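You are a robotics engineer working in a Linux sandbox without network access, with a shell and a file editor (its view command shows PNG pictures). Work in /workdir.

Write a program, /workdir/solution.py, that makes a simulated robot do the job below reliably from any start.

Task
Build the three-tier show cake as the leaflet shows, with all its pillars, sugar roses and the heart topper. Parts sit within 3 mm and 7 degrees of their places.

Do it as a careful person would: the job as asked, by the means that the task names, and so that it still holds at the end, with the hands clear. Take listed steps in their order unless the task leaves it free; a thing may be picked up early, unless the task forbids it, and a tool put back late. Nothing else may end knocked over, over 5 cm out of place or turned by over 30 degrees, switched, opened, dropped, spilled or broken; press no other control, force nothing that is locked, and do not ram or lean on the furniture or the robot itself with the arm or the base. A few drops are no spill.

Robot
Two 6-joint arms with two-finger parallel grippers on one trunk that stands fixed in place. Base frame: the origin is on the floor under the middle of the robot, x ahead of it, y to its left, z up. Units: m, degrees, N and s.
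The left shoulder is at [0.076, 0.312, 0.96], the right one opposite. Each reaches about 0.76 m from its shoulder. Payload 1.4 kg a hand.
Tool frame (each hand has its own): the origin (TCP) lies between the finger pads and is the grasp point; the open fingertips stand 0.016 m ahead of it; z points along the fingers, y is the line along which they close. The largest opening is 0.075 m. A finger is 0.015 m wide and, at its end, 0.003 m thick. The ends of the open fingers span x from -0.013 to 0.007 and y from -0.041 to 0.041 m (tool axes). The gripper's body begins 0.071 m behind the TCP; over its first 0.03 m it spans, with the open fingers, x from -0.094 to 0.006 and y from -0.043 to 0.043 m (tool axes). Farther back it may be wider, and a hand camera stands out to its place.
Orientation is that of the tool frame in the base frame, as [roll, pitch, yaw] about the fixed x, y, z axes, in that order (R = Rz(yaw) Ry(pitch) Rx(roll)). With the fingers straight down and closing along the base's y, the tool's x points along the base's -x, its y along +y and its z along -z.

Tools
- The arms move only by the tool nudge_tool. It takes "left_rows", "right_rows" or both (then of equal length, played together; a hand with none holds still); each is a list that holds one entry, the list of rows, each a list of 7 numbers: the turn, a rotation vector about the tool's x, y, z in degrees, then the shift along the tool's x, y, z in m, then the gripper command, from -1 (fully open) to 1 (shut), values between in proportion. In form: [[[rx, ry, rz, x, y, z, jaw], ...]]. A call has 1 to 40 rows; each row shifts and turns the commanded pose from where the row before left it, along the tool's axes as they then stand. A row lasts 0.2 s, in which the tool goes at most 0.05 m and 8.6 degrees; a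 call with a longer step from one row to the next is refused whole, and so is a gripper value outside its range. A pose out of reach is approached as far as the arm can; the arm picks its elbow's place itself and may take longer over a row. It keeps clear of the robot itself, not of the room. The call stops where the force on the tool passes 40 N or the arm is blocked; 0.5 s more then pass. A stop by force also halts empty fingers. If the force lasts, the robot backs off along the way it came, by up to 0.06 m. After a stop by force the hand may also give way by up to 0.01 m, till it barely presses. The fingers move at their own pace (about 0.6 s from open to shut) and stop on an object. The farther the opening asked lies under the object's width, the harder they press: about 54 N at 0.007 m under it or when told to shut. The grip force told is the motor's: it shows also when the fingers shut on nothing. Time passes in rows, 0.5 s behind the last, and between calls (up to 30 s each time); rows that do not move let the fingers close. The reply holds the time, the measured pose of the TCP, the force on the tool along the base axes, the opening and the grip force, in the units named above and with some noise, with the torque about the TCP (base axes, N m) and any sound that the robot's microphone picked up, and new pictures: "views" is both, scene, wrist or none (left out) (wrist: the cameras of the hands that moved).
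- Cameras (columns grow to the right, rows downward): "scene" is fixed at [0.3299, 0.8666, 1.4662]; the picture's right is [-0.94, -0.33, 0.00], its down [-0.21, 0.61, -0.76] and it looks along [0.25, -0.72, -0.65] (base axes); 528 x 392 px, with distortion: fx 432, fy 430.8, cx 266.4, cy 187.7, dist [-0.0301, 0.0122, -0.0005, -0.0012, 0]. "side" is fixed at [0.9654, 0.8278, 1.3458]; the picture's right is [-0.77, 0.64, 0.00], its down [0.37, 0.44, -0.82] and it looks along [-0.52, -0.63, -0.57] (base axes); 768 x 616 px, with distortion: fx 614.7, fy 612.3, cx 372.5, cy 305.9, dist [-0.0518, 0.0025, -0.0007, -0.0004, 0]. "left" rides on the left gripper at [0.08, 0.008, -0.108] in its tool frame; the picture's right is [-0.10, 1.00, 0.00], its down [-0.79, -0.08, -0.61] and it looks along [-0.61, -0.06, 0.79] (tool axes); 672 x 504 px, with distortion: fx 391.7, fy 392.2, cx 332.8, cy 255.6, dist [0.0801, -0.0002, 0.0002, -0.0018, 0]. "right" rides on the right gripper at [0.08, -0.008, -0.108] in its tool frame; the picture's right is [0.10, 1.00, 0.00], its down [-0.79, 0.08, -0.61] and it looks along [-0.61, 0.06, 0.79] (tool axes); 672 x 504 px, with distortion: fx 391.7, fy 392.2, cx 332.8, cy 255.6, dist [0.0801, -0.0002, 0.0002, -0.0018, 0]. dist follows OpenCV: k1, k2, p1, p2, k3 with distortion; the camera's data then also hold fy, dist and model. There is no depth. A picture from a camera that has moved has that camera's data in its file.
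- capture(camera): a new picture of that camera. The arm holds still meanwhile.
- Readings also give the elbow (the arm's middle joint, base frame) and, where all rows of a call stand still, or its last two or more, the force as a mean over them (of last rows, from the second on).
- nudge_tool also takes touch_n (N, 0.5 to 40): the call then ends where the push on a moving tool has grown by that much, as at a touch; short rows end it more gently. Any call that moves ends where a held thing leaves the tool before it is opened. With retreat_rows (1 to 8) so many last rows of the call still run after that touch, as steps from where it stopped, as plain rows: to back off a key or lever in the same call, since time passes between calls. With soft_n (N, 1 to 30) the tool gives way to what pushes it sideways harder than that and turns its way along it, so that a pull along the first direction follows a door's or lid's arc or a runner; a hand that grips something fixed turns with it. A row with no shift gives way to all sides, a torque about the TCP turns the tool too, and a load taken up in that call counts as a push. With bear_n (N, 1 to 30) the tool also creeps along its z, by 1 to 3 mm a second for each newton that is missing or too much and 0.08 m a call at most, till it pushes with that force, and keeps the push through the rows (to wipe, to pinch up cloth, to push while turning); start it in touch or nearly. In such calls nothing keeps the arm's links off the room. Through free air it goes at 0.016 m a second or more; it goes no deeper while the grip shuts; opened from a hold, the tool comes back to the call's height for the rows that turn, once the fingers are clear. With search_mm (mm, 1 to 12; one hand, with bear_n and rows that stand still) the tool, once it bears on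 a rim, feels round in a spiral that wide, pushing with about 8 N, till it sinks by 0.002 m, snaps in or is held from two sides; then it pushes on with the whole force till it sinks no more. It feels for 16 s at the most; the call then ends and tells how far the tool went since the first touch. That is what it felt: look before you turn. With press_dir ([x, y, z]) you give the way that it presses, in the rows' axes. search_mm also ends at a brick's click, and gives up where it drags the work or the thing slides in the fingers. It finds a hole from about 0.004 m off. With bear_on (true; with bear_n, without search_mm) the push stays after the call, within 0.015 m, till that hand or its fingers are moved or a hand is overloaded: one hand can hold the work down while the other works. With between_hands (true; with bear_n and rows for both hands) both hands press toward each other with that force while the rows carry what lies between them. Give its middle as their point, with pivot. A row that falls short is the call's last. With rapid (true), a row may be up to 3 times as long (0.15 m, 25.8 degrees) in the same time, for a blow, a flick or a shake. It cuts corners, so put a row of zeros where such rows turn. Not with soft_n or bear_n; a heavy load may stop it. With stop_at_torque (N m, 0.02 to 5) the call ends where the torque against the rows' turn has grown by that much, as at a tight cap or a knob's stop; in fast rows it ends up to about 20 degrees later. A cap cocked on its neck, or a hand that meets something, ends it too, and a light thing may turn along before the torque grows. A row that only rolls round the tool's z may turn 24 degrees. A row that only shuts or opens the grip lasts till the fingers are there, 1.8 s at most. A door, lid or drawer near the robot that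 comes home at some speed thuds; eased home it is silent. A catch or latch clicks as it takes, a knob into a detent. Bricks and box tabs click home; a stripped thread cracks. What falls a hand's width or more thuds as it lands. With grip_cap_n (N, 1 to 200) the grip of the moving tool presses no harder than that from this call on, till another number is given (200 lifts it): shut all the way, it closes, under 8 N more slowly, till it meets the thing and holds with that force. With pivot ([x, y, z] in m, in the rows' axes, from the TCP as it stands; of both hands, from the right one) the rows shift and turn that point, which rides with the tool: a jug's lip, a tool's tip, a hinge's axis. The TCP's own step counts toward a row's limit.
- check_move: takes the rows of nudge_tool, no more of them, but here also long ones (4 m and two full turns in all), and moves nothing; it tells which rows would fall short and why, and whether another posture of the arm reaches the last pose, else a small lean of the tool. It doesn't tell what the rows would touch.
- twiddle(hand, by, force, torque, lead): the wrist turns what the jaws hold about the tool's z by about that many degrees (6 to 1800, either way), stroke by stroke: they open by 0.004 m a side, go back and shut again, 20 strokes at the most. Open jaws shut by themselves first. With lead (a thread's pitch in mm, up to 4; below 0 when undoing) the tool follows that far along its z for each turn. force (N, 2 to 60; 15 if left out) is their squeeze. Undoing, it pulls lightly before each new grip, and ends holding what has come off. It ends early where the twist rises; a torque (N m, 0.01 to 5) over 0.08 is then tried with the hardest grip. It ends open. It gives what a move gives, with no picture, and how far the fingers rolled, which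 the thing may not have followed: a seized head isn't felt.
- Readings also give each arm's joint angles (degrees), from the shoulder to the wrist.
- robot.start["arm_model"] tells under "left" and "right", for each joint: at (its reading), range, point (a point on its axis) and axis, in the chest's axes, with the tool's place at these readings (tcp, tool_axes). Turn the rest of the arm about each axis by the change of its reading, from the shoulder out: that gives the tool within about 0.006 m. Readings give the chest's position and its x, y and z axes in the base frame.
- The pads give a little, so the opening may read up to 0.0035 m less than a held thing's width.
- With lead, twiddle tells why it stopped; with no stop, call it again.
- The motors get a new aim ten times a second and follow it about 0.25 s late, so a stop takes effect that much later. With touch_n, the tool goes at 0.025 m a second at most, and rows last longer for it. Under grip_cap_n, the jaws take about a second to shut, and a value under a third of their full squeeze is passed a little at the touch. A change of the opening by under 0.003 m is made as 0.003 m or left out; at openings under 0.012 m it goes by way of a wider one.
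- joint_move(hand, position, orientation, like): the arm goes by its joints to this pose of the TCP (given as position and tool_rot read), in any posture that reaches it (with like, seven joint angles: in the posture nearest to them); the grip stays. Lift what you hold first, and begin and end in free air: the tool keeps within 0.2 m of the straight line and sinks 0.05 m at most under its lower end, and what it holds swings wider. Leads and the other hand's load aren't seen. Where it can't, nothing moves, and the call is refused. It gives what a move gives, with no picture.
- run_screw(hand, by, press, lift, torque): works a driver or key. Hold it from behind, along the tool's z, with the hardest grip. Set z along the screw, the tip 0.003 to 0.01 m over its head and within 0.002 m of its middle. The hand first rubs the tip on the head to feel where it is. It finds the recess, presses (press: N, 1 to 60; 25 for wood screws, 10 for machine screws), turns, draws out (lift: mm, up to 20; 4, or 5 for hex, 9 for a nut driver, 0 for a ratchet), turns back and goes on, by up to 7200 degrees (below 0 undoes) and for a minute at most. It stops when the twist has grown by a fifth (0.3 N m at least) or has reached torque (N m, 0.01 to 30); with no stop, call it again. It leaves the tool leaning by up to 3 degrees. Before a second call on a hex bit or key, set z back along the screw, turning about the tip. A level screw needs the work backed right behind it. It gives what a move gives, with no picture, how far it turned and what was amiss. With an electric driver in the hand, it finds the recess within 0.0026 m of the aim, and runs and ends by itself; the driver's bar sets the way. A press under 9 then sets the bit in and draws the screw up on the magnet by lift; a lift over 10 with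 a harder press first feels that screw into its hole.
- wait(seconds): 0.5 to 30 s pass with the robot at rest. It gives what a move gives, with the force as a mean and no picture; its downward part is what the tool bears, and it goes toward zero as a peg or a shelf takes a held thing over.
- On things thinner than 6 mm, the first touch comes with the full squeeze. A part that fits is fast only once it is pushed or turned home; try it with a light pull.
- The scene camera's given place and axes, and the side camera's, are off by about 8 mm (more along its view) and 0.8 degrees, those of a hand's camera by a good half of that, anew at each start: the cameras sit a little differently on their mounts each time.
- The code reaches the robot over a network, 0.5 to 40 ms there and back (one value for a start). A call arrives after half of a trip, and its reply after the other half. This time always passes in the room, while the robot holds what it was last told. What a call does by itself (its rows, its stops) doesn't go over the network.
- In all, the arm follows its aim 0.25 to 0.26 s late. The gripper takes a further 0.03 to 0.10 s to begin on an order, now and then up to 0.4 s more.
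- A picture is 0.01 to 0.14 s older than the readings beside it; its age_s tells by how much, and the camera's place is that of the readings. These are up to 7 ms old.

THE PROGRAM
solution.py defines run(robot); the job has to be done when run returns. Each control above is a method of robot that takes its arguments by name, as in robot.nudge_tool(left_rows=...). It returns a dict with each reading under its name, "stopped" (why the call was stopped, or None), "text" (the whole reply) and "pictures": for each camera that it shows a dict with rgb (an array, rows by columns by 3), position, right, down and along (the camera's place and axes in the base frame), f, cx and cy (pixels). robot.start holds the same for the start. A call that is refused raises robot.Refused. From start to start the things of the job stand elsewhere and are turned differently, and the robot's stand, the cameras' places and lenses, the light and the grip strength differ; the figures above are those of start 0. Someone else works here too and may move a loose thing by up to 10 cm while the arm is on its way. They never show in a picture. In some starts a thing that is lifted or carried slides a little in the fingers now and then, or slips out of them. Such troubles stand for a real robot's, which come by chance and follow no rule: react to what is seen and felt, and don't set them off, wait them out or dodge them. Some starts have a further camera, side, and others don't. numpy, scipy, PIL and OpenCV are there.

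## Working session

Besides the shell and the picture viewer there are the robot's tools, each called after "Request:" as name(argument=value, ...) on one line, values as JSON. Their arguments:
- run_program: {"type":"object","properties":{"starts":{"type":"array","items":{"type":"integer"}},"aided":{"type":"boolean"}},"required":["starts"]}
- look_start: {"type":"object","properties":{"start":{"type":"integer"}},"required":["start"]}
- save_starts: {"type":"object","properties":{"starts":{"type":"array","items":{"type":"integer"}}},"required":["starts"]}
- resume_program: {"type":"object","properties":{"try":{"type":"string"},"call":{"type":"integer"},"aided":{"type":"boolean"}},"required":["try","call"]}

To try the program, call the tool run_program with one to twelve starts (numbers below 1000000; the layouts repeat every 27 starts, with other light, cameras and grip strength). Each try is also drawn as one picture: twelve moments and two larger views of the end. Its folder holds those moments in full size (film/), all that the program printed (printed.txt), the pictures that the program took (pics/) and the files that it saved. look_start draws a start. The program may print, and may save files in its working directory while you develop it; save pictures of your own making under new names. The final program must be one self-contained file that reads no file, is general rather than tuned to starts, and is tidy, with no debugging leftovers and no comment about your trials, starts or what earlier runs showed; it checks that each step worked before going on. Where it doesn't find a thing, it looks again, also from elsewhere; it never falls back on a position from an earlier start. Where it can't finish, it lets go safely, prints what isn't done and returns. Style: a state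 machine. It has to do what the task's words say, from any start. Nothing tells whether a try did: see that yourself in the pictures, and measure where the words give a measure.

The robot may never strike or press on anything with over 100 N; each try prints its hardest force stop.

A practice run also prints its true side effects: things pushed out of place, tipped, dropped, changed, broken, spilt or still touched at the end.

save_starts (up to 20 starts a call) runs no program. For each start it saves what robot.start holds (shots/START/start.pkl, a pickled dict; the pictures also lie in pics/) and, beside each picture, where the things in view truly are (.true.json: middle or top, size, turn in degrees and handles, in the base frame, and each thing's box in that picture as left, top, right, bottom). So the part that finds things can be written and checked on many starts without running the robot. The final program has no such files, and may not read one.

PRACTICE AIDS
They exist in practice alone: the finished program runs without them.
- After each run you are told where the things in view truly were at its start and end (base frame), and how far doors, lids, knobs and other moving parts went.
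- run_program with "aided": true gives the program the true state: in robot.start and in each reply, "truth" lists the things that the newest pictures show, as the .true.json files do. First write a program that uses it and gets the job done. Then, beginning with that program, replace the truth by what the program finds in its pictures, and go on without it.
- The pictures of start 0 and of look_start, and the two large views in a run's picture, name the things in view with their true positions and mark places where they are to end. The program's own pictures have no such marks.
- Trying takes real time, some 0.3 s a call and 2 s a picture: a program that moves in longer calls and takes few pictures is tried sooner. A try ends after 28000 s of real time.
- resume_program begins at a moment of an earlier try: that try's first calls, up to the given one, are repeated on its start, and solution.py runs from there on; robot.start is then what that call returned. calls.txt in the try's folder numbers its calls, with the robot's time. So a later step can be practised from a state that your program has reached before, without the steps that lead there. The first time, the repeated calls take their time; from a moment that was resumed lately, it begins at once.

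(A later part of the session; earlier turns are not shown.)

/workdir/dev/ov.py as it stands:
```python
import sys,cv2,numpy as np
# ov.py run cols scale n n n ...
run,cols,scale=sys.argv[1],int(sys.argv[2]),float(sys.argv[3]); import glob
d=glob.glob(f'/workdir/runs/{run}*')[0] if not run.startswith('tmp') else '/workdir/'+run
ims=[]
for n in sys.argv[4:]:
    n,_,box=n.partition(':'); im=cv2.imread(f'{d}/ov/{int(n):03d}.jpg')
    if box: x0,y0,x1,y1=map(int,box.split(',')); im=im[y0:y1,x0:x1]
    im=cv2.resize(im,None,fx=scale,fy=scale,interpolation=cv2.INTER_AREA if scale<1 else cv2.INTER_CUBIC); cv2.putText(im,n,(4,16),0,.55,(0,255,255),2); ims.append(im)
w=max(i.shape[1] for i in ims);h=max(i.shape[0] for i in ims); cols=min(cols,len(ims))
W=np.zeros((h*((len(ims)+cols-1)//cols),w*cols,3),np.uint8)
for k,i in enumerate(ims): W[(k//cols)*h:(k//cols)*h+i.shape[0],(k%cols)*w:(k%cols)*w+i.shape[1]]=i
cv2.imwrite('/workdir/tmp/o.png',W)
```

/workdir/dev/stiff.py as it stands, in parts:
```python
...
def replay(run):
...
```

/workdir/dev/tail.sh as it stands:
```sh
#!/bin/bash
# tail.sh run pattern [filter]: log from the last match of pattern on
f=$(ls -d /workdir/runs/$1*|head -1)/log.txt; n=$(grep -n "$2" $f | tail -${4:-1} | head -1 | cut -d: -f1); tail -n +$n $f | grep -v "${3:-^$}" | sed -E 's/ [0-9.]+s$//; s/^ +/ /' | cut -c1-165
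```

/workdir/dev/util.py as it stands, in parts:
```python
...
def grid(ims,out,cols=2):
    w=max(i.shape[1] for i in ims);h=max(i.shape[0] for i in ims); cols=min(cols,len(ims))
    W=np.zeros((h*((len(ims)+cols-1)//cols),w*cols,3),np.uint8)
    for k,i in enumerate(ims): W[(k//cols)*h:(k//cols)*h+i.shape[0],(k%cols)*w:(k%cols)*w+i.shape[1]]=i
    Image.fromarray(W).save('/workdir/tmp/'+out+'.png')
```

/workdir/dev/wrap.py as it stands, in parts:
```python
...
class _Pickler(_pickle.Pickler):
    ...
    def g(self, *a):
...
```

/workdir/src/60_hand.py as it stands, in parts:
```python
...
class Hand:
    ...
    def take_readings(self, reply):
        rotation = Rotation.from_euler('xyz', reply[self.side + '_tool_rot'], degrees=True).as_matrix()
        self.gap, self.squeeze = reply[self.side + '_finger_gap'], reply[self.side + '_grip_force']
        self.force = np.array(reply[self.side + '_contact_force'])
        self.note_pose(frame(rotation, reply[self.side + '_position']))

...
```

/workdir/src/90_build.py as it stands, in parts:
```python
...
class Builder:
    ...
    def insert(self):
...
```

Request:
run_program(starts=[1,2,7,10,13,20], aided=true)

```text
start 1: the program ran to its end; ended at 686 s after 537 calls; force stops 0; side effects: show small is still touched; picture: runs/013_start1/film.png
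truly, at the start (base frame, m): large dummy tier middle [0.604, 0.026, 0.783], turned -89.0 degrees; medium dummy tier middle [0.535, 0.451, 0.803], turned -47.0 degrees; small dummy tier middle [0.688, -0.34, 0.798], turned -41.0 degrees; long pillar middle [0.458, 0.268, 0.794], turned 92.0 degrees; short pillar middle [0.46, 0.213, 0.786], turned 92.0 degrees; long pillar middle [0.516, 0.27, 0.794], turned 92.0 degrees; short pillar middle [0.518, 0.214, 0.786], turned 92.0 degrees; long pillar middle [0.574, 0.272, 0.794], turned 92.0 degrees; short pillar middle [0.576, 0.216, 0.786], turned 92.0 degrees; pink sugar rose middle [0.453, -0.199, 0.774], turned -121.0 degrees; pink sugar rose middle [0.512, -0.144, 0.774], turned 139.0 degrees; pink sugar rose middle [0.569, -0.201, 0.774], turned -21.0 degrees; red sugar rose middle [0.454, -0.143, 0.778], turned 89.0 degrees; yellow sugar rose middle [0.511, -0.2, 0.774], turned -71.0 degrees; heart topper middle [0.57, -0.145, 0.793], turned -91.0 degrees; wooden riser middle [0.535, 0.451, 0.758], turned 108.0 degrees
truly, at the end (base frame, m): large dummy tier middle [0.604, 0.026, 0.783], turned -89.0 degrees; medium dummy tier middle [0.605, 0.025, 0.916], turned -89.0 degrees; small dummy tier middle [0.606, 0.027, 1.041], turned -90.0 degrees; long pillar middle [0.65, 0.026, 0.845], turned 90.0 degrees; short pillar middle [0.639, 0.025, 0.965], turned 108.0 degrees; long pillar middle [0.581, 0.065, 0.845], turned 90.0 degrees; short pillar middle [0.587, 0.054, 0.965], turned 92.0 degrees; long pillar middle [0.582, -0.015, 0.845], turned 88.0 degrees; short pillar middle [0.588, -0.005, 0.965], turned 92.0 degrees; pink sugar rose middle [0.644, -0.042, 0.825], turned -120.0 degrees; pink sugar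 rose middle [0.643, 0.094, 0.825], turned 141.0 degrees; pink sugar rose middle [0.526, 0.025, 0.825], turned -17.0 degrees; red sugar rose middle [0.605, 0.025, 0.829], turned 99.0 degrees; yellow sugar rose middle [0.604, 0.025, 0.953], turned -71.0 degrees; heart topper middle [0.57, -0.145, 0.793], turned -91.0 degrees; pillar rack middle [0.517, 0.242, 0.758], turned -88.0 degrees
the small tier does not come to rest over its place
placed 12/14, 537 calls, 167 pictures, 1041 s

start 2: the program ran to its end; ended at 95 s after 65 calls; force stops 0; side effects: show pink1 is still touched; picture: runs/013_start2/film.png
truly, at the start (base frame, m): large dummy tier middle [0.568, 0.03, 0.783], turned -89.0 degrees; medium dummy tier middle [0.486, 0.44, 0.803], turned -77.0 degrees; small dummy tier middle [0.601, -0.324, 0.798], turned -71.0 degrees; long pillar middle [0.444, 0.264, 0.794], turned 91.0 degrees; short pillar middle [0.445, 0.208, 0.786], turned 91.0 degrees; long pillar middle [0.502, 0.265, 0.794], turned 91.0 degrees; short pillar middle [0.503, 0.209, 0.786], turned 91.0 degrees; long pillar middle [0.56, 0.266, 0.794], turned 91.0 degrees; short pillar middle [0.561, 0.21, 0.786], turned 91.0 degrees; pink sugar rose middle [0.482, -0.202, 0.774], turned -119.0 degrees; pink sugar rose middle [0.538, -0.145, 0.774], turned 141.0 degrees; pink sugar rose middle [0.598, -0.199, 0.774], turned -19.0 degrees; red sugar rose middle [0.48, -0.146, 0.778], turned 91.0 degrees; yellow sugar rose middle [0.54, -0.201, 0.774], turned -69.0 degrees; heart topper middle [0.596, -0.143, 0.793], turned -89.0 degrees; wooden riser middle [0.486, 0.44, 0.758], turned 78.0 degrees
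truly, at the end (base frame, m): large dummy tier middle [0.568, 0.03, 0.783], turned -89.0 degrees; medium dummy tier middle [0.486, 0.44, 0.803], turned -77.0 degrees; small dummy tier middle [0.601, -0.324, 0.798], turned -71.0 degrees; long pillar middle [0.444, 0.264, 0.794], turned 91.0 degrees; short pillar middle [0.445, 0.208, 0.786], turned 91.0 degrees; long pillar middle [0.502, 0.265, 0.794], turned 91.0 degrees; short pillar middle [0.503, 0.209, 0.786], turned 91.0 degrees; long pillar middle [0.56, 0.266, 0.794], turned 91.0 degrees; short pillar middle [0.561, 0.21, 0.786], turned 91.0 degrees; pink sugar rose middle [0.481, -0.203, 0.814], turned -119.0 degrees; pink sugar rose middle [0.538, -0.145, 0.774], turned 141.0 degrees; pink sugar rose middle [0.598, -0.199, 0.774], turned -19.0 degrees; red sugar rose middle [0.569, 0.03, 0.829], turned 90.0 degrees; yellow sugar rose middle [0.54, -0.201, 0.774], turned -69.0 degrees; heart topper middle [0.596, -0.143, 0.793], turned -89.0 degrees; flower rack middle [0.539, -0.173, 0.758], turned -89.0 degrees
the right arm finds no clear way
placed 1/14, 65 calls, 23 pictures, 122 s

start 7: the program ran to its end; ended at 443 s after 341 calls; force stops 0; side effects: none; picture: runs/013_start7/film.png
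truly, at the start (base frame, m): large dummy tier middle [0.596, 0.026, 0.783], turned -90.0 degrees; medium dummy tier middle [0.571, 0.446, 0.803], turned -86.0 degrees; small dummy tier middle [0.522, -0.364, 0.798], turned -30.0 degrees; long pillar middle [0.446, 0.264, 0.794], turned 91.0 degrees; short pillar middle [0.447, 0.208, 0.786], turned 91.0 degrees; long pillar middle [0.504, 0.265, 0.794], turned 91.0 degrees; short pillar middle [0.505, 0.209, 0.786], turned 91.0 degrees; long pillar middle [0.562, 0.266, 0.794], turned 91.0 degrees; short pillar middle [0.563, 0.21, 0.786], turned 91.0 degrees; pink sugar rose middle [0.463, -0.208, 0.774], turned -122.0 degrees; pink sugar rose middle [0.522, -0.154, 0.774], turned 138.0 degrees; pink sugar rose middle [0.579, -0.212, 0.774], turned -22.0 degrees; red sugar rose middle [0.464, -0.152, 0.778], turned 88.0 degrees; yellow sugar rose middle [0.521, -0.21, 0.774], turned -72.0 degrees; heart topper middle [0.58, -0.156, 0.793], turned -92.0 degrees; wooden riser middle [0.522, -0.364, 0.758], turned 125.0 degrees
truly, at the end (base frame, m): large dummy tier middle [0.597, 0.025, 0.783], turned -90.0 degrees; medium dummy tier middle [0.597, 0.026, 0.916], turned -90.0 degrees; small dummy tier middle [0.522, -0.364, 0.798], turned -30.0 degrees; long pillar middle [0.642, 0.025, 0.845], turned 92.0 degrees; short pillar middle [0.447, 0.208, 0.786], turned 91.0 degrees; long pillar middle [0.574, 0.066, 0.845], turned 94.0 degrees; short pillar middle [0.505, 0.209, 0.786], turned 91.0 degrees; long pillar middle [0.573, -0.015, 0.845], turned 94.0 degrees; short pillar middle [0.563, 0.21, 0.786], turned 91.0 degrees; pink sugar rose middle [0.636, -0.042, 0.825], turned -122.0 degrees; pink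 sugar rose middle [0.636, 0.093, 0.825], turned 145.0 degrees; pink sugar rose middle [0.519, 0.026, 0.825], turned -22.0 degrees; red sugar rose middle [0.597, 0.026, 0.829], turned 89.0 degrees; yellow sugar rose middle [0.52, -0.21, 0.774], turned -72.0 degrees; heart topper middle [0.58, -0.155, 0.793], turned -92.0 degrees; flower rack middle [0.521, -0.182, 0.758], turned -92.0 degrees
a pose lies out of the left arm's reach
a pose lies out of the left arm's reach
a pose lies out of the left arm's reach
a pose lies out of the left arm's reach
placed 8/14, 341 calls, 104 pictures, 647 s

start 10: the program ran to its end; ended at 451 s after 359 calls; force stops 0; side effects: show mid is still touched; picture: runs/013_start10/film.png
truly, at the start (base frame, m): large dummy tier middle [0.542, 0.033, 0.783], turned -97.0 degrees; medium dummy tier middle [0.635, 0.406, 0.803], turned -96.0 degrees; small dummy tier middle [0.523, -0.341, 0.798], turned -74.0 degrees; long pillar middle [0.472, 0.273, 0.794], turned 90.0 degrees; short pillar middle [0.472, 0.217, 0.786], turned 90.0 degrees; long pillar middle [0.53, 0.273, 0.794], turned 90.0 degrees; short pillar middle [0.53, 0.217, 0.786], turned 90.0 degrees; long pillar middle [0.588, 0.273, 0.794], turned 90.0 degrees; short pillar middle [0.588, 0.217, 0.786], turned 90.0 degrees; pink sugar rose middle [0.463, -0.211, 0.774], turned -119.0 degrees; pink sugar rose middle [0.521, -0.154, 0.774], turned 141.0 degrees; pink sugar rose middle [0.579, -0.209, 0.774], turned -19.0 degrees; red sugar rose middle [0.463, -0.155, 0.778], turned 91.0 degrees; yellow sugar rose middle [0.521, -0.21, 0.774], turned -69.0 degrees; heart topper middle [0.579, -0.153, 0.793], turned -89.0 degrees; wooden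 riser middle [0.523, -0.341, 0.758], turned 81.0 degrees
truly, at the end (base frame, m): large dummy tier middle [0.542, 0.033, 0.783], turned -97.0 degrees; medium dummy tier middle [0.545, 0.041, 0.926], turned -96.0 degrees; small dummy tier middle [0.523, -0.341, 0.798], turned -74.0 degrees; long pillar middle [0.588, 0.025, 0.846], turned 62.0 degrees; short pillar middle [0.472, 0.217, 0.786], turned 90.0 degrees; long pillar middle [0.524, 0.076, 0.845], turned 82.0 degrees; short pillar middle [0.53, 0.217, 0.786], turned 90.0 degrees; long pillar middle [0.514, -0.006, 0.847], turned 59.0 degrees; short pillar middle [0.588, 0.217, 0.786], turned 90.0 degrees; pink sugar rose middle [0.59, 0.095, 0.825], turned -127.0 degrees; pink sugar rose middle [0.573, -0.038, 0.825], turned 133.0 degrees; pink sugar rose middle [0.465, 0.043, 0.825], turned -24.0 degrees; red sugar rose middle [0.543, 0.034, 0.829], turned 81.0 degrees; yellow sugar rose middle [0.521, -0.21, 0.774], turned -69.0 degrees; heart topper middle [0.578, -0.153, 0.793], turned -89.0 degrees; flower rack middle [0.521, -0.182, 0.758], turned -89.0 degrees
the medium tier does not come to rest over its place
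placed 7/14, 359 calls, 121 pictures, 672 s

start 13: the program ran to its end; ended at 401 s after 292 calls; force stops 0; side effects: show mid is still touched; picture: runs/013_start13/film.png
truly, at the start (base frame, m): large dummy tier middle [0.56, 0.015, 0.783], turned -90.0 degrees; medium dummy tier middle [0.453, 0.444, 0.803], turned -74.0 degrees; small dummy tier middle [0.667, -0.33, 0.798], turned -86.0 degrees; long pillar middle [0.443, 0.26, 0.794], turned 84.0 degrees; short pillar middle [0.438, 0.204, 0.786], turned 84.0 degrees; long pillar middle [0.501, 0.254, 0.794], turned 84.0 degrees; short pillar middle [0.495, 0.198, 0.786], turned 84.0 degrees; long pillar middle [0.559, 0.248, 0.794], turned 84.0 degrees; short pillar middle [0.553, 0.192, 0.786], turned 84.0 degrees; pink sugar rose middle [0.472, -0.213, 0.774], turned -120.0 degrees; pink sugar rose middle [0.53, -0.157, 0.774], turned 140.0 degrees; pink sugar rose middle [0.588, -0.213, 0.774], turned -20.0 degrees; red sugar rose middle [0.472, -0.157, 0.778], turned 90.0 degrees; yellow sugar rose middle [0.53, -0.213, 0.774], turned -70.0 degrees; heart topper middle [0.588, -0.157, 0.793], turned -90.0 degrees; wooden riser middle [0.453, 0.444, 0.758], turned 81.0 degrees
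truly, at the end (base frame, m): large dummy tier middle [0.565, 0.006, 0.783], turned -89.0 degrees; medium dummy tier middle [0.563, 0.014, 0.928], turned -89.0 degrees; small dummy tier middle [0.667, -0.33, 0.798], turned -86.0 degrees; long pillar middle [0.612, 0.004, 0.846], turned 97.0 degrees; short pillar middle [0.437, 0.204, 0.786], turned 84.0 degrees; long pillar middle [0.542, 0.046, 0.845], turned 91.0 degrees; short pillar middle [0.495, 0.198, 0.786], turned 84.0 degrees; long pillar middle [0.544, -0.036, 0.846], turned 95.0 degrees; short pillar middle [0.553, 0.192, 0.786], turned 84.0 degrees; pink sugar rose middle [0.604, 0.075, 0.825], turned -119.0 degrees; pink sugar rose middle [0.605, -0.06, 0.825], turned 138.0 degrees; pink sugar rose middle [0.487, 0.006, 0.825], turned -13.0 degrees; red sugar rose middle [0.565, 0.007, 0.829], turned 91.0 degrees; yellow sugar rose middle [0.53, -0.213, 0.774], turned -70.0 degrees; heart topper middle [0.588, -0.157, 0.793], turned -90.0 degrees; flower rack middle [0.53, -0.185, 0.758], turned -90.0 degrees
the left arm stopped: it lags behind
placed 7/14, 292 calls, 102 pictures, 575 s

start 20: the program ran to its end; ended at 411 s after 320 calls; force stops 0; side effects: none; picture: runs/013_start20/film.png
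truly, at the start (base frame, m): large dummy tier middle [0.53, 0.033, 0.783], turned -94.0 degrees; medium dummy tier middle [0.531, 0.406, 0.803], turned -84.0 degrees; small dummy tier middle [0.644, -0.371, 0.798], turned -34.0 degrees; long pillar middle [0.472, 0.273, 0.794], turned 90.0 degrees; short pillar middle [0.472, 0.217, 0.786], turned 90.0 degrees; long pillar middle [0.53, 0.273, 0.794], turned 90.0 degrees; short pillar middle [0.53, 0.217, 0.786], turned 90.0 degrees; long pillar middle [0.588, 0.273, 0.794], turned 90.0 degrees; short pillar middle [0.588, 0.217, 0.786], turned 90.0 degrees; pink sugar rose middle [0.48, -0.204, 0.774], turned -118.0 degrees; pink sugar rose middle [0.536, -0.146, 0.774], turned 142.0 degrees; pink sugar rose middle [0.596, -0.2, 0.774], turned -18.0 degrees; red sugar rose middle [0.478, -0.148, 0.778], turned 92.0 degrees; yellow sugar rose middle [0.538, -0.202, 0.774], turned -68.0 degrees; heart topper middle [0.594, -0.144, 0.793], turned -88.0 degrees; pillar rack middle [0.53, 0.245, 0.758], turned -90.0 degrees
truly, at the end (base frame, m): large dummy tier middle [0.531, 0.031, 0.783], turned -94.0 degrees; medium dummy tier middle [0.531, 0.03, 0.916], turned -94.0 degrees; small dummy tier middle [0.644, -0.371, 0.798], turned -34.0 degrees; long pillar middle [0.577, 0.027, 0.845], turned 74.0 degrees; short pillar middle [0.472, 0.217, 0.786], turned 90.0 degrees; long pillar middle [0.511, 0.072, 0.845], turned 86.0 degrees; short pillar middle [0.53, 0.217, 0.786], turned 90.0 degrees; long pillar middle [0.506, -0.008, 0.845], turned 86.0 degrees; short pillar middle [0.588, 0.217, 0.786], turned 90.0 degrees; pink sugar rose middle [0.575, 0.096, 0.825], turned -124.0 degrees; pink sugar rose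 middle [0.565, -0.038, 0.825], turned 138.0 degrees; pink sugar rose middle [0.454, 0.037, 0.825], turned -21.0 degrees; red sugar rose middle [0.532, 0.032, 0.829], turned 85.0 degrees; yellow sugar rose middle [0.538, -0.202, 0.774], turned -68.0 degrees; heart topper middle [0.594, -0.144, 0.793], turned -88.0 degrees; flower rack middle [0.537, -0.174, 0.758], turned -88.0 degrees
a pose lies out of the left arm's reach
a pose lies out of the left arm's reach
a pose lies out of the left arm's reach
a pose lies out of the left arm's reach
placed 8/14, 320 calls, 102 pictures, 601 s
```

```bash
cd /workdir; dev/tail.sh 013_start1/ "== reach.*medium" "" 1 | head -75
```

```text
grep: /workdir/runs/013_start1/calls.txt/log.txt: Not a directory
tail: invalid number of lines: ‘+’
```

```bash
cd /workdir && cat > dev/tail.sh <<'E'
#!/bin/bash
# tail.sh run(e.g. 13_1) pattern [filter] [nth last]: log from the last match of pattern on
f=/workdir/runs/$(printf %03d $((10#${1%_*})))_start${1#*_}/log.txt; n=$(grep -n "$2" $f | tail -${4:-1} | head -1 | cut -d: -f1); tail -n +$n $f | grep -v "${3:-^$}" | sed -E 's/ [0-9.]+s$//; s/^ +/ /; s/\.0([],])/\1/g; s/, /,/g' | cut -c1-165
E
sed -i "s#^d=glob.*#d='/workdir/runs/%03d_start%s'%(int(run.split('_')[0]),run.split('_')[1]) if not run.startswith('tmp') else '/workdir/'+run#" dev/ov.py
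dev/tail.sh 13_1 "== reach.*medium" | head -62; echo; dev/tail.sh 13_1 "== lift" | head -50
```

```text
== reach [504s c275] medium tier left tilt 84 cost 3.1 seat medium tier
 c276 L rows 23 at [426,514.8,810.4] lead [-0.4,-0.6,-1.3] gap 74.5 sq 0 F [-1,-1,1]
 pic90 L medium tier: ok 0.79 moved 4.1mm 0.6deg at [523.1,452.6,776] yaw 42.6 
== grasp [511s c277] 
 c278 L rows 3 at [426.8,515.4,810] lead [-2.3,-0.8,0.8] gap 74.5 sq 0 F [0,-0,-1]
 settle 1 calls miss [-1.4,-1,-1.2] 0.4deg
 c279 L rows 5 at [448.8,503.8,808.2] lead [0.7,0.4,-1.7] gap 74.5 sq 0 F [-0,-1,2]
 settle 1 calls miss [0.3,0.8,0.6] 0.2deg
 pic91 L medium tier: ok 0.81 moved 1.0mm 0.1deg at [523,452.4,776] yaw 42.6 
 c281 L rows 4 at [462.9,499.7,808.6] lead [1.3,-1.1,-1.5] gap 74.5 sq 0 F [-1,-0,2]
 settle 1 calls miss [0.3,-1,0.2] 0.2deg
 pic92 L medium tier: ok 0.88 moved 0.3mm 0.1deg at [523,452.4,776] yaw 42.6 
 c283 L rows 4 at [479.6,491.8,808] lead [-0.4,-0.7,-1.5] gap 74.5 sq 0 F [-0,-0,0]
 c284 L rows 3 at [477.9,492.3,807] lead [-1.7,-0.6,0.6] gap 74.5 sq 0 F [-1,-0,1]
 c285 L rows 3 at [477.4,492,806.8] lead [-1,0.2,3.5] gap 74.5 sq 0 F [-0,-0,0]
 c286 L rows 3 at [477.3,491.9,807.3] lead [-0.5,0.7,4.9] gap 74.5 sq 0 F [0,0,-2]
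 settle 4 calls miss [0.6,0.7,1.5] 0.3deg
 pic93 L medium tier: ok 0.91 moved 1.5mm 0.1deg at [522.8,452.7,776] yaw 42.7 
 c288 L rows 3 at [478,492.4,809.1] lead [-0.1,1.7,5.2] gap 74.5 sq 0 F [1,-0,-0]
 settle 1 calls miss [-0.3,0.5,-0.3] 0.1deg
 c289 L rows 3 at [478.2,492.9,812.7] lead [-0.4,1.2,1.6] gap 66.6 sq 54 F [-0,-0,-0]
 truth [0.536,0.451,0.805] -48.0 tilt 2 [0.762,0.847]
== lift [524s c289] 
 c290 L rows 4 at [476.7,491.3,815.7] lead [1.5,2.8,11.9] gap 66.5 sq 53 F [0,-2,-2]
 c291 L rows 6 at [477.3,493.3,839.8] lead [0.4,0.5,14.9] gap 66.5 sq 53 F [1,0,-4]
 pic94 L medium tier: ok 0.90 moved 2.8mm 3.0deg at [520.9,454.1,803.2] yaw 42.9 inhand [19.8,30.5,59] lean 3.3 
 truth [0.535,0.452,0.83] -48.0 tilt 3 [0.786,0.874]
== carry [530s c292] 
 c293 L rows 28 at [584.4,87.6,944.3] lead [2.5,-1.6,16.3] gap 66.5 sq 53 F [-2,1,-2]
== align [542s c293] 
 pic95 R large tier: ok 0.86 moved 0.4mm 0.1deg at [594,24.6,740] yaw 0.7 
 pic95 R medium tier: ok 0.86 moved 2.5mm 0.5deg at [592.7,26.7,910.9] yaw 1.0 inhand [19.4,30.2,59.3] lean 0.9 
 pic96 L large tier: ok 0.78 moved 1.5mm 0.3deg at [593.9,24.7,740] yaw 0.6 [('long pillar',0.18),('long pillar',0.3)]
 pic96 L medium tier: ok 0.85 moved 0.7mm 0.5deg at [592.1,26.4,910.7] yaw 0.6 inhand [19.7,30.1,59.2] lean 1.0 
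 c296 L rows 3 at [588.5,85.4,935.7] lead [1,-2,17.9] gap 66.5 sq 53 F [-1,-0,-2]
 c297 L rows 3 at [585.5,84.9,932.7] lead [-0.1,-1.8,22.4] gap 66.5 sq 53 F [1,-1,-3]
 c298 L rows 3 at [586.2,85.3,935.3] lead [-0.3,-2.1,25.5] gap 66.5 sq 53 F [2,0,-5]
 c299 L rows 3 at [586.2,84.5,939.5] lead [0,-1.8,26.3] gap 66.5 sq 52 F [0,-0,-4]
 settle 4 calls miss [0.5,0.4,0.8] 0.5deg
 pic97 R large tier: ok 0.84 moved 0.2mm 0.1deg at [593.8,24.8,740] yaw 0.6 
 pic97 R medium tier: ok 0.83 moved 1.1mm 0.4deg at [594,24.4,905.5] yaw 0.9 inhand [19.2,30,59.4] lean 0.3 
 pic98 L large tier: ok 0.78 moved 0.6mm 0.1deg at [593.8,24.8,740] yaw 0.5 [('long pillar',0.29),('long pillar',0.44)]
 pic98 L medium tier: ok 0.88 moved 0.5mm 0.4deg at [593.7,24.3,905.6] yaw 0.6 inhand [19.5,30,59.3] lean 0.3 
 truth [0.605,0.025,0.933] -89.0 tilt 0 [0.894,0.972]
== insert [555s c301] 
 c302 L rows 4 at [586,85.2,928.9] lead [0.4,-1.7,16.4] gap 66.5 sq 53 F [-1,1,-3]
 c303 L rows 3 at [586.1,84.7,929.8] lead [0.2,-1.4,23.2] gap 66.5 sq 52 F [1,0,-3]
 c304 L rows 3 at [586.3,85.1,933.8] lead [-0.3,-1.4,25.7] gap 66.5 sq 52 F [1,0,-4]
 c305 L rows 3 at [586.3,84.9,937.5] lead [-0.5,-1.3,24.4] gap 66.5 sq 53 F [8,-2,-6]
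 settle 4 calls miss [0.2,0.2,-1.2] 0.1deg
 c306 L rows 8 at [585.7,85.1,922.2] lead [0.4,-1.5,17.7] gap 66.5 sq 53 F [-2,1,-1]
 c307 L rows 3 at [587.1,85.4,921.9] lead [1.5,-1.5,18.1] gap 66.5 sq 52 F [-3,0,-2]
 c308 L rows 6 at [586.5,84.6,920.8] lead [0.8,-1.1,6.1] gap 66.5 sq 53 F [-0,0,-0]
 pic99 R large tier: ok 0.88 moved 0.2mm 0.1deg at [593.9,24.6,740] yaw 0.6 
 pic99 R medium tier: ok 0.92 moved 1.3mm 0.4deg at [594.2,24.1,888.6] yaw 0.6 inhand [19.4,29.7,59.5] lean 0.4 
 truth [0.605,0.025,0.917] -90.0 tilt 0 [0.878,0.955]
== release [579s c309] 
 c310 L rows 3 at [586.9,84.5,921.2] lead [-0.7,-1.1,-2.7] gap 66.5 sq 53 F [1,-0,0]
 c311 L rows 1 at [586.1,84.6,919.7] lead [0.1,-1.2,-1.3] gap 75.0 sq 0 F [2,-0,1]
 c312 L rows 3 at [586.1,84.2,920.1] lead [-0.1,-1.1,-0.1] gap 75.0 sq 0 F [-1,-0,0]
 c313 L rows 3 at [587.4,84.3,923.8] lead [-0.7,-1.1,1.5] gap 75.0 sq 0 F [5,-1,-3]
 c314 L rows 3 at [586.5,83.9,920.4] lead [-0.6,-0.4,1.7] gap 75.0 sq 0 F [1,-0,-1]

== lift [967s c502] 
 c503 R rows 4 at [641.4,-369.9,806.8] lead [2.7,1.6,9.9] gap 56.5 sq 55 F [2,-1,-3]
 c504 R rows 6 at [641,-369.1,828.4] lead [3.4,1.1,16.6] gap 56.5 sq 55 F [0,-0,-2]
 pic155 R small tier: ok 0.80 moved 3.5mm 3.9deg at [675.4,-340,798.9] yaw 49.4 inhand [2.7,-25.4,45.9] lean 1.2 
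 truth [0.687,-0.34,0.82] -41.0 tilt 1 [0.785,0.855]
== carry [972s c505] 
 c506 R rows 31 at [551,30.1,1050.1] lead [1,1.6,13.8] gap 56.5 sq 54 F [-1,-2,-1]
== align [984s c506] 
 pic156 L large tier: ok 0.97 moved 0.6mm 0.1deg at [594.9,23.5,740] yaw 1.1 
 pic156 L small tier: ok 0.93 moved 3.2mm 0.7deg at [595.9,22.6,1019.2] yaw 1.8 inhand [2.8,-25.4,46] lean 2.6 
 pic157 R large tier: ok 0.84 moved 4.9mm 0.5deg at [595.1,24.7,740] yaw 0.7 [('short pillar',0.44)]
 pic157 R small tier: ok 0.78 moved 0.9mm 0.7deg at [596.8,22.6,1018.9] yaw 1.6 inhand [2.7,-25.3,46] lean 2.7 
 c509 R rows 3 at [551.7,32,1043.6] lead [-0.5,0.9,10.8] gap 56.5 sq 55 F [0,-2,-0]
 c510 R rows 3 at [551.2,32.8,1038.5] lead [-0.9,1.8,18.4] gap 56.5 sq 54 F [2,2,-1]
 c511 R rows 3 at [550.9,33,1042.2] lead [-0.5,1.3,23.6] gap 56.5 sq 54 F [1,-0,-2]
 c512 R rows 3 at [551.6,32.8,1048.7] lead [-0.5,0.8,22.4] gap 56.5 sq 54 F [-1,-2,-2]
 settle 4 calls miss [0,0,-1.3] 0.1deg
 pic158 L large tier: ok 0.98 moved 0.7mm 0.1deg at [594.7,24.5,740] yaw 0.7 
 pic158 L small tier: ok 0.85 moved 1.4mm 0.4deg at [595.8,26,1019.9] yaw 1.1 inhand [3.1,-25.3,46] lean 0.4 
 pic159 R large tier: ok 0.86 moved 1.8mm 0.2deg at [595.1,24.8,740] yaw 0.5 [('short pillar',0.36)]
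 pic159 R small tier: ok 0.68 moved 0.7mm 0.4deg at [596.5,27,1019.7] yaw 1.1 inhand [2.8,-25.4,45.9] lean 0.2 
 c515 R rows 3 at [550.7,31.9,1047.4] lead [-1.1,-0.2,19.4] gap 56.5 sq 54 F [2,2,-2]
 c516 R rows 4 at [551.1,31.7,1042.6] lead [0.8,2.7,12] gap 56.5 sq 54 F [-1,-1,-1]
 c517 R rows 3 at [552.2,33.3,1045.4] lead [0.1,2.9,14.4] gap 56.5 sq 54 F [-1,-1,-2]
 settle 3 calls miss [-0.5,-0.1,2] 0.7deg
 pic160 L large tier: ok 0.97 moved 0.7mm 0.1deg at [594.7,24.6,740] yaw 0.6 
 pic160 L small tier: ok 0.86 moved 1.1mm 0.4deg at [596.3,25.3,1017] yaw 0.6 inhand [3,-25.2,46.1] lean 0.4 
 pic161 R large tier: ok 0.86 moved 1.4mm 0.1deg at [595.1,25.1,740] yaw 0.5 [('short pillar',0.35)]
 pic161 R small tier: ok 0.73 moved 0.6mm 0.4deg at [597.1,26.5,1016.8] yaw 0.6 inhand [2.8,-25.4,45.9] lean 0.5 
 c520 R rows 3 at [551.3,33.9,1046.7] lead [-1.6,0.1,15] gap 56.5 sq 54 F [1,1,-1]
 settle 1 calls miss [0.3,-0.5,0.6] 0.3deg
 pic162 L large tier: ok 0.98 moved 0.5mm 0.0deg at [594.9,24.8,740] yaw 0.5 
 pic162 L small tier: ok 0.90 moved 1.4mm 0.4deg at [595.9,26,1017.9] yaw 0.8 inhand [3.2,-25.3,46.4] lean 0.2 
 pic163 R large tier: ok 0.89 moved 0.7mm 0.1deg at [595,25.1,740] yaw 0.4 [('short pillar',0.53)]
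 pic163 R small tier: ok 0.76 moved 0.7mm 0.4deg at [596.6,27.3,1017.5] yaw 0.7 inhand [2.8,-25.5,45.9] lean 0.1 
 c523 R rows 3 at [550.6,32.1,1044.2] lead [-2,-0.2,18.4] gap 56.5 sq 54 F [2,2,-2]
 c524 R rows 3 at [550.5,33.6,1045.9] lead [-0.2,1,21.8] gap 56.5 sq 54 F [1,1,-3]
 c525 R rows 3 at [551.1,32.9,1048.3] lead [1.3,1.6,12.8] gap 56.5 sq 54 F [-2,-2,-0]
 settle 3 calls miss [0.5,0.5,-1] 0.5deg
 pic164 L large tier: ok 0.96 moved 0.5mm 0.1deg at [594.8,24.8,740] yaw 0.5 
 pic164 L small tier: ok 0.86 moved 1.5mm 0.6deg at [595.1,26,1020.5] yaw 0.8 inhand [3.5,-25.3,45.9] lean 0.8 
 pic165 R large tier: ok 0.85 moved 1.0mm 0.1deg at [595.2,25,740] yaw 0.3 [('short pillar',0.44)]
 pic165 R small tier: ok 0.74 moved 0.8mm 0.6deg at [595.6,27.5,1020.1] yaw 0.6 inhand [2.9,-25.6,45.7] lean 0.6 
 c528 R rows 3 at [551.2,31.9,1040.5] lead [0.6,0.1,16.3] gap 56.5 sq 54 F [-1,0,-2]
 c529 R rows 3 at [551.2,32.4,1044.9] lead [1.2,1.2,16] gap 56.5 sq 54 F [-1,-2,-1]
 c530 R rows 3 at [552.1,33.3,1049.3] lead [0.9,1.9,14.3] gap 56.5 sq 54 F [-0,-1,-2]
 settle 3 calls miss [-0.2,0,-2] 0.6deg
 pic166 L large tier: ok 0.98 moved 0.4mm 0.0deg at [594.9,24.9,740] yaw 0.4 
 pic166 L small tier: ok 0.85 moved 1.6mm 0.6deg at [596,26.9,1021.2] yaw 0.9 inhand [3.5,-25.4,45.8] lean 0.9 
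 pic167 R large tier: ok 0.86 moved 1.4mm 0.2deg at [595.3,25.1,740] yaw 0.2 [('short pillar',0.46)]
```

```bash
cd /workdir && dev/tail.sh 13_2 "== lift" | head; echo; dev/tail.sh 13_7 "== choose" "^ *c[0-9]" 5| head -24; echo; dev/tail.sh 13_10 "== reach.*medium" "settle" | head -64
```

```text
== lift [114s c61] 
 c62 R rows 4 at [472.4,-201.6,804.8] lead [1.4,0.8,2] gap 24.4 sq 28 F [0,-0,-1]
 c63 R rows 6 at [472.2,-201.9,832.3] lead [1.4,0.6,3.8] gap 24.4 sq 27 F [0,0,-2]
 pic23 R pink rose: ok 0.67 moved 4.4mm 8.1deg at [483.8,-201.1,816.2] yaw 8.5 inhand [9.6,3.6,18.1] lean 4.1 
 truth [0.481,-0.203,0.814] -119.0 tilt 0 [0.793,0.834]
== carry [118s c64] 
 c65 L rows 16 at [253.4,470.6,987.4] lead [-4.2,1.4,1.7] gap 74.9 sq 0 F [2,0,-0]
== recover [122s c65] 
== recover [122s c65] 
END 1

== choose [222s c122] 
== post_watcher [223s c122] 
 pic40 L large tier: ok 0.91 moved 0.7mm 0.2deg at [596.2,37.9,740] yaw 0.7 
== reach [229s c124] pink rose right tilt 43 cost 0.1 seat pink rose
 pic41 R flower rack: ok 0.97 moved 0.5mm 0.3deg at [524.6,-171.5,740] yaw -0.8 
== grasp [232s c126] 
 settle 2 calls miss [0.1,-1.1,-1.9] 0.1deg
 settle 4 calls miss [-0.1,-0.3,0.7] 0.2deg
 pic42 R flower rack: ok 0.96 moved 0.6mm 0.1deg at [524.5,-171.5,740] yaw -0.7 
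 settle 1 calls miss [0.9,0.2,1.2] 0.2deg
 pic43 R flower rack: ok 0.93 moved 0.9mm 0.1deg at [524.5,-171.6,740] yaw -0.7 
 settle 1 calls miss [-0.2,-0.4,1.1] 0.1deg
 truth [0.579,-0.211,0.775] -22.0 tilt 0 [0.754,0.795]
== lift [243s c137] 
 pic44 R pink rose: ok 0.91 moved 1.3mm 1.8deg at [580.5,-201.4,816.4] yaw 0.5 inhand [10.7,-0.2,18.8] lean 1.6 
 truth [0.578,-0.211,0.814] -22.0 tilt 0 [0.794,0.835]
== carry [249s c140] 
== align [256s c141] 
 pic45 L large tier: ok 0.91 moved 0.1mm 0.0deg at [596.2,38,740] yaw 0.7 
 pic45 L pink rose: ok 1.00 moved 2.0mm 1.4deg at [519,36.4,870] yaw 0.9 inhand [10.4,-0.2,19.4] lean 1.4 
 pic46 R large tier: ok 0.93 moved 1.6mm 0.2deg at [596.4,38,740] yaw 0.6 
 pic46 R pink rose: ok 0.97 moved 0.1mm 0.4deg at [518.7,36.6,870.4] yaw 1.1 inhand [9.7,-0.1,20.1] lean 1.7 
 settle 2 calls miss [0.6,0.7,0.9] 0.4deg
 pic47 L large tier: ok 0.90 moved 0.2mm 0.0deg at [596.2,37.9,740] yaw 0.7 

== reach [544s c298] medium tier left tilt 78 cost 7.2 seat medium tier
 c299 L rows 22 at [502.6,463.8,812.8] lead [-2.1,0.1,-2.2] gap 74.5 sq 0 F [-0,-1,1]
 pic105 L medium tier: ok 0.88 moved 1.7mm 0.4deg at [626,417.2,776] yaw -5.4 
== grasp [549s c300] 
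 c301 L rows 3 at [501,464.8,811] lead [-2.9,-0.4,-2.7] gap 74.5 sq 0 F [0,-0,1]
 c302 L rows 5 at [526.5,455.7,811.9] lead [-1.4,-1,-3] gap 74.5 sq 0 F [-1,-0,0]
 c303 L rows 3 at [524.3,454.9,808.8] lead [-1,-0,2.2] gap 74.5 sq 0 F [-0,1,-1]
 c304 L rows 3 at [524.3,455.1,811.7] lead [-1.3,-0.7,1.6] gap 74.5 sq 0 F [1,-0,-1]
 pic106 L medium tier: ok 0.88 moved 2.1mm 0.2deg at [626.1,416.6,776] yaw -5.4 
 c306 L rows 4 at [541,449.5,811.5] lead [-1.9,-1.1,-3.7] gap 74.5 sq 0 F [-1,-0,1]
 c307 L rows 3 at [539.7,449.7,811] lead [-2.5,-0.8,-1.8] gap 74.5 sq 0 F [1,1,-0]
 pic107 L medium tier: ok 0.87 moved 1.0mm 0.1deg at [626,416.9,776] yaw -5.4 
 c309 L rows 4 at [555.2,444.5,811.3] lead [-1.3,-1.4,-3.5] gap 74.5 sq 0 F [-2,0,1]
 c310 L rows 3 at [554.7,443.8,811.6] lead [-2,-1.2,-0.5] gap 74.5 sq 0 F [-0,-0,0]
 pic108 L medium tier: ok 0.90 moved 0.5mm 0.0deg at [625.9,416.7,776] yaw -5.4 
 c312 L rows 3 at [553.2,443.8,810] lead [-1.2,-0.1,1.7] gap 74.5 sq 0 F [0,-0,-0]
 c313 L rows 3 at [553.8,443.8,811.8] lead [-1.8,-0.1,-0.1] gap 69.9 sq 46 F [1,1,0]
 truth [0.635,0.407,0.804] -96.0 tilt 0 [0.765,0.842]
== lift [561s c313] 
 c314 L rows 4 at [553.7,442.4,813.3] lead [-0,1.9,10.9] gap 69.5 sq 46 F [-2,-2,1]
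 c315 L rows 6 at [549.4,442.5,830.8] lead [3.1,2.1,20] gap 68.8 sq 41 F [1,-0,-4]
 pic109 L medium tier: ok 0.91 moved 3.1mm 2.4deg at [620.5,415.8,790.2] yaw -4.3 inhand [-1.5,20.9,83] lean 4.3 
 truth [0.631,0.405,0.816] -96.0 tilt 5 [0.77,0.861]
== carry [566s c316] 
 c317 L rows 24 at [465.3,75.7,938.1] lead [0.2,-6.8,31] gap 68.8 sq 42 F [0,1,-2]
== align [576s c317] 
 pic110 R large tier: ok 0.87 moved 0.1mm 0.0deg at [537.5,41,740] yaw -6.6 [('long pillar',0.5)]
 pic110 R medium tier: ok 0.95 moved 3.0mm 0.7deg at [536.9,51.8,897.3] yaw -5.1 inhand [-2.4,21.1,83] lean 4.0 
 pic111 L large tier: ok 0.81 moved 1.0mm 0.4deg at [537.1,40.7,740] yaw -6.5 [('long pillar',0.38)]
 pic111 L medium tier: ok 0.91 moved 0.8mm 0.5deg at [537,50.3,896.7] yaw -5.9 inhand [-1.1,21,82.9] lean 4.2 
 c320 L rows 3 at [466.1,75.7,935.5] lead [-4,-11.3,26.7] gap 68.8 sq 40 F [0,2,-1]
 c321 L rows 3 at [465.9,74.7,935.7] lead [-5.1,-14.9,29.1] gap 68.8 sq 41 F [-1,3,-1]
 c322 L rows 3 at [465.8,74.2,936.1] lead [-6,-16,34.7] gap 68.8 sq 40 F [-1,3,-3]
 c323 L rows 3 at [465.8,74.3,936.1] lead [-5.8,-16.5,35.6] gap 68.8 sq 40 F [-1,3,-2]
 c324 L rows 3 at [465.8,74.3,936.3] lead [-5.4,-16.7,36.5] gap 68.8 sq 41 F [0,1,-4]
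 pic112 R large tier: ok 0.81 moved 0.4mm 0.1deg at [537.4,40.5,740] yaw -6.6 [('long pillar',0.35)]
 pic112 R medium tier: ok 0.89 moved 2.4mm 0.4deg at [539.2,49.5,899.3] yaw -5.2 inhand [-2.7,21.2,82.9] lean 1.4 
 pic113 L large tier: ok 0.75 moved 0.6mm 0.4deg at [537.1,40.3,740] yaw -6.4 [('long pillar',0.0),('long pillar',0.29)]
 pic113 L medium tier: ok 0.90 moved 0.8mm 0.4deg at [539.1,48.1,898.9] yaw -5.5 inhand [-1.6,21.1,82.9] lean 1.7 
 c327 L rows 3 at [466.3,74,935.5] lead [-6.5,-17.2,32.8] gap 68.8 sq 40 F [-1,3,-2]
 c328 L rows 3 at [466.3,73.9,935.6] lead [-6.6,-17,33.6] gap 68.8 sq 40 F [1,3,-2]
 c329 L rows 3 at [466.3,73.9,935.7] lead [-6.6,-17,33.8] gap 68.8 sq 40 F [1,5,-2]
 c330 L rows 3 at [466.3,73.9,935.7] lead [-6.7,-16.9,33.8] gap 68.8 sq 40 F [0,3,-2]
 c331 L rows 3 at [466.3,73.9,935.7] lead [-6.8,-16.9,33.8] gap 68.8 sq 40 F [-0,3,-3]
 pic114 R large tier: ok 0.83 moved 0.3mm 0.5deg at [537.3,40.2,740] yaw -6.9 
 pic114 R medium tier: ok 0.91 moved 1.4mm 0.7deg at [539.5,48.9,899.2] yaw -4.6 inhand [-2.7,21,82.9] lean 1.3 
 pic115 L large tier: ok 0.78 moved 0.6mm 0.3deg at [536.9,40.1,740] yaw -6.6 [('long pillar',0.0),('long pillar',0.22)]
 pic115 L medium tier: ok 0.90 moved 0.8mm 0.5deg at [539.5,47.8,898.7] yaw -5.0 inhand [-1.9,21.2,82.9] lean 1.6 
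 c334 L rows 3 at [466.1,73.3,935.7] lead [-8.1,-16.6,33.1] gap 68.8 sq 40 F [0,2,-1]
 c335 L rows 3 at [465.3,71.9,935.7] lead [-6.9,-14.2,34] gap 68.4 sq 40 F [1,2,-3]
 c336 L rows 3 at [465,71.8,936.1] lead [-6.9,-14,34.1] gap 68.4 sq 39 F [1,1,-4]
 c337 L rows 3 at [464.8,71.6,936.2] lead [-6.8,-14,34.4] gap 68.4 sq 39 F [2,1,-4]
 c338 L rows 3 at [464.8,71.6,936.1] lead [-6.7,-13.9,34.8] gap 68.4 sq 39 F [0,1,-4]
 pic116 R large tier: ok 0.82 moved 0.3mm 0.5deg at [537.2,40.1,740] yaw -7.1 [('long pillar',0.5)]
 pic116 R medium tier: ok 0.89 moved 4.6mm 2.5deg at [538.6,48.7,898.9] yaw -3.6 inhand [-5.5,21.7,82.6] lean 2.1 
 pic117 L large tier: ok 0.77 moved 0.8mm 0.3deg at [537,40.5,740] yaw -6.9 [('long pillar',0.1),('long pillar',0.28)]
 pic117 L medium tier: ok 0.90 moved 0.8mm 0.6deg at [538.9,48.9,898.7] yaw -3.1 inhand [-6.5,21.8,82.8] lean 2.6 
 c341 L rows 3 at [466.3,76,935.2] lead [-3.9,-11.1,29.3] gap 68.4 sq 39 F [-1,2,-2]
 c342 L rows 3 at [466.2,75,934.8] lead [-6,-14.8,30.1] gap 68.4 sq 39 F [-1,2,-1]
 c343 L rows 3 at [465.9,75,935.2] lead [-6.9,-16.4,36.2] gap 68.4 sq 39 F [-0,3,-4]
 c344 L rows 3 at [466.1,74.5,935.5] lead [-6.7,-16.2,37.4] gap 68.4 sq 39 F [0,2,-4]
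 c345 L rows 3 at [466.1,74.5,935.6] lead [-6.7,-16.2,38.6] gap 68.4 sq 39 F [-0,3,-4]
 pic118 R large tier: ok 0.79 moved 0.4mm 0.4deg at [537.2,40.1,740] yaw -7.3 [('long pillar',0.43)]
 pic118 R medium tier: ok 0.91 moved 1.4mm 0.9deg at [539.2,48.3,899.2] yaw -5.1 inhand [-7.5,21.9,82.6] lean 1.4 
```

```bash
cd /workdir && cat > dev/fric.py <<'E'
from stiff import *
import matplotlib; matplotlib.use('Agg'); import matplotlib.pyplot as plt
runs=sys.argv[1:]
fig,ax=plt.subplots(2,6,figsize=(18,8))
for run in runs:
    D=replay(run); last={}
    for x in D:
        h=x['h']; gap=x['r'][h+'_finger_gap']; sq=x['r'][h+'_grip_force']
        if h in last and np.isfinite(x['lead']).all():
            dq=np.degrees(x['q']-last[h]['q']); tier=gap>.052 and sq>15
            if (sq<5 or tier):
                for j in range(6): ax[int(tier),j].plot(np.arcsinh(dq[j]*5),np.degrees(x['lead'][j]),'.',ms=3+3*tier,color='C%d'%(runs.index(run)))
        last[h]=x
for j in range(6): ax[0,j].set_ylim(-1.6,1.6); ax[0,j].set_title(f'j{j}'); ax[0,j].grid(); ax[1,j].grid()
plt.tight_layout(); plt.savefig('tmp/o.png',dpi=80)
E
python3 -c "import matplotlib" && python3 -u dev/fric.py 013_start1 013_start7 013_start20 013_start10
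python3 - <<'E'
import sys; sys.path.insert(0,'dev')
from stiff import *
for run,a,b in (('013_start1',289,300),('013_start1',503,513),('013_start10',313,323),('013_start7',270,290)):
    print(run); last=None
    for x in replay(run):
        if a<=x['n']<=b and x['r'][x['h']+'_grip_force']>15: print(x['n'],'dq',np.degrees(x['q']-last).round(1) if last is not None else '','lead',np.degrees(x['lead']),'Jz',x['J'][1:,2]); last=x['q']
E
```

```text
013_start1
289 dq  lead [-0.15 -0.31  0.02  0.29 -0.11 -0.24] Jz [-0.41 -0.18 -0.09 -0.04  0.04]
290 dq [ 0.  -1.2  1.1  1.3  0.4 -0. ] lead [-0.16 -1.22 -0.37 -0.82 -0.83  0.26] Jz [-0.41 -0.18 -0.09 -0.04  0.04]
291 dq [-0.1 -4.6  1.2  3.1 -0.3 -0.4] lead [-0.06 -1.79  0.15 -0.93 -0.88  0.85] Jz [-0.41 -0.19 -0.09 -0.04  0.04]
293 dq [ 52.3  -3.8 -22.6  15.1   9.7  12.5] lead [ 0.11 -0.42 -1.37 -1.88 -0.36  0.99] Jz [-0.52 -0.32 -0.12 -0.01  0.04]
296 dq [ 0.2  2.  -0.9 -2.1  0.3  0.4] lead [ 0.17 -0.89 -0.77 -2.17 -0.22  1.03] Jz [-0.52 -0.32 -0.13 -0.01  0.04]
297 dq [ 0.1 -0.1  1.  -0.7  0.1 -0.1] lead [ 0.13 -1.57 -0.71 -1.68 -0.6   0.71] Jz [-0.52 -0.31 -0.13 -0.01  0.04]
298 dq [-0.1 -0.2 -0.6  0.9 -0.4  0. ] lead [ 0.18 -2.04 -0.69 -1.19 -0.53  0.65] Jz [-0.52 -0.31 -0.12 -0.01  0.04]
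299 dq [ 0.1 -0.5  0.   0.1  0.1 -0.1] lead [ 0.15 -1.98 -0.7  -1.73 -0.4   0.63] Jz [-0.52 -0.32 -0.12 -0.01  0.04]
013_start1
503 dq  lead [ 0.22 -0.9  -0.22  0.02 -0.22  0.03] Jz [-0.55 -0.3  -0.13 -0.02  0.04]
504 dq [ 0.  -4.   2.4  2.2 -0.3  0.2] lead [ 0.19 -1.38 -0.3  -0.57 -0.37  0.32] Jz [-0.55 -0.3  -0.13 -0.02  0.04]
506 dq [ 67.4 -40.4  16.7  25.1 114.7  14.3] lead [ 0.14  0.05 -0.61 -2.88  0.44 -0.19] Jz [-0.57 -0.43 -0.19  0.02  0.04]
509 dq [ 0.6  1.9  0.8 -5.5  1.6 -0.1] lead [ 0.16 -0.2  -0.21 -2.11  0.31  0.1 ] Jz [-0.57 -0.42 -0.19  0.01  0.04]
510 dq [ 0.  -0.  -0.   1.6 -0.4 -0.1] lead [ 0.15 -0.98 -0.5  -1.47 -0.18  0.15] Jz [-0.57 -0.42 -0.19  0.02  0.04]
511 dq [ 0.  -0.2 -0.  -0.4  0.  -0. ] lead [ 0.08 -1.12 -0.67 -2.2  -0.2   0.25] Jz [-0.57 -0.42 -0.19  0.02  0.04]
512 dq [-0.1 -0.2 -0.2 -0.8 -0.1 -0.1] lead [ 0.07 -1.03 -0.65 -2.09 -0.14  0.45] Jz [-0.57 -0.42 -0.19  0.01  0.04]
013_start10
313 dq  lead [-0.08 -0.28  0.75 -0.52  0.27 -0.15] Jz [-0.47 -0.24 -0.13 -0.05  0.04]
314 dq [ 0.1 -0.5  0.3  0.5  0.1  0.2] lead [-0.22 -1.36  0.52 -0.86 -0.31 -0.03] Jz [-0.47 -0.24 -0.13 -0.05  0.04]
315 dq [-0.3 -4.8  2.   5.3  0.2 -0.8] lead [-0.1  -1.52  0.01 -3.04 -0.8   0.58] Jz [-0.46 -0.25 -0.12 -0.06  0.04]
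317 dq [ 59.2 -36.4  35.9  -9.8  55.8  17.8] lead [ 0.61 -0.46 -0.27 -5.97 -0.44  0.9 ] Jz [-0.44 -0.37 -0.24 -0.01  0.04]
320 dq [ 0.5  3.   0.9 -6.5  0.9  0.5] lead [ 1.02 -0.12 -0.33 -5.37 -1.29  1.43] Jz [-0.44 -0.35 -0.24 -0.    0.04]
321 dq [ 0.2  0.2 -0.  -0.2  0.1  0.4] lead [ 1.24 -0.28 -0.68 -5.1  -1.94  1.43] Jz [-0.44 -0.35 -0.24 -0.    0.04]
322 dq [ 0.1 -0.1 -0.   0.1  0.2  0.1] lead [ 1.09 -0.86 -0.81 -5.19 -2.82  1.3 ] Jz [-0.44 -0.35 -0.24 -0.    0.04]
323 dq [-0.1 -0.1 -0.   0.1 -0.1 -0.3] lead [ 1.15 -0.9  -0.92 -5.27 -2.8   0.79] Jz [-0.44 -0.35 -0.24 -0.    0.04]
013_start7
286 dq  lead [ 0.16  0.05  0.03  0.44  0.18 -0.22] Jz [-0.42 -0.2  -0.1  -0.06  0.04]
287 dq [ 0.  -0.5  0.   1.  -0.1 -0.1] lead [ 0.15 -1.39  0.34 -0.87 -0.29  0.24] Jz [-0.42 -0.2  -0.1  -0.06  0.04]
288 dq [-0.  -5.   1.8  4.6  0.4 -0.5] lead [ 0.18 -1.73  0.46 -2.51 -0.64  1.03] Jz [-0.42 -0.21 -0.1  -0.06  0.04]
290 dq [ 63.1 -24.6  16.1  -3.5  55.8  18.6] lead [ 0.35 -0.69 -1.13 -5.04 -0.12  1.12] Jz [-0.49 -0.37 -0.23 -0.01  0.04]Traceback (most recent call last):
  File "<string>", line 1, in <module>
    import matplotlib
ModuleNotFoundError: No module named 'matplotlib'
```

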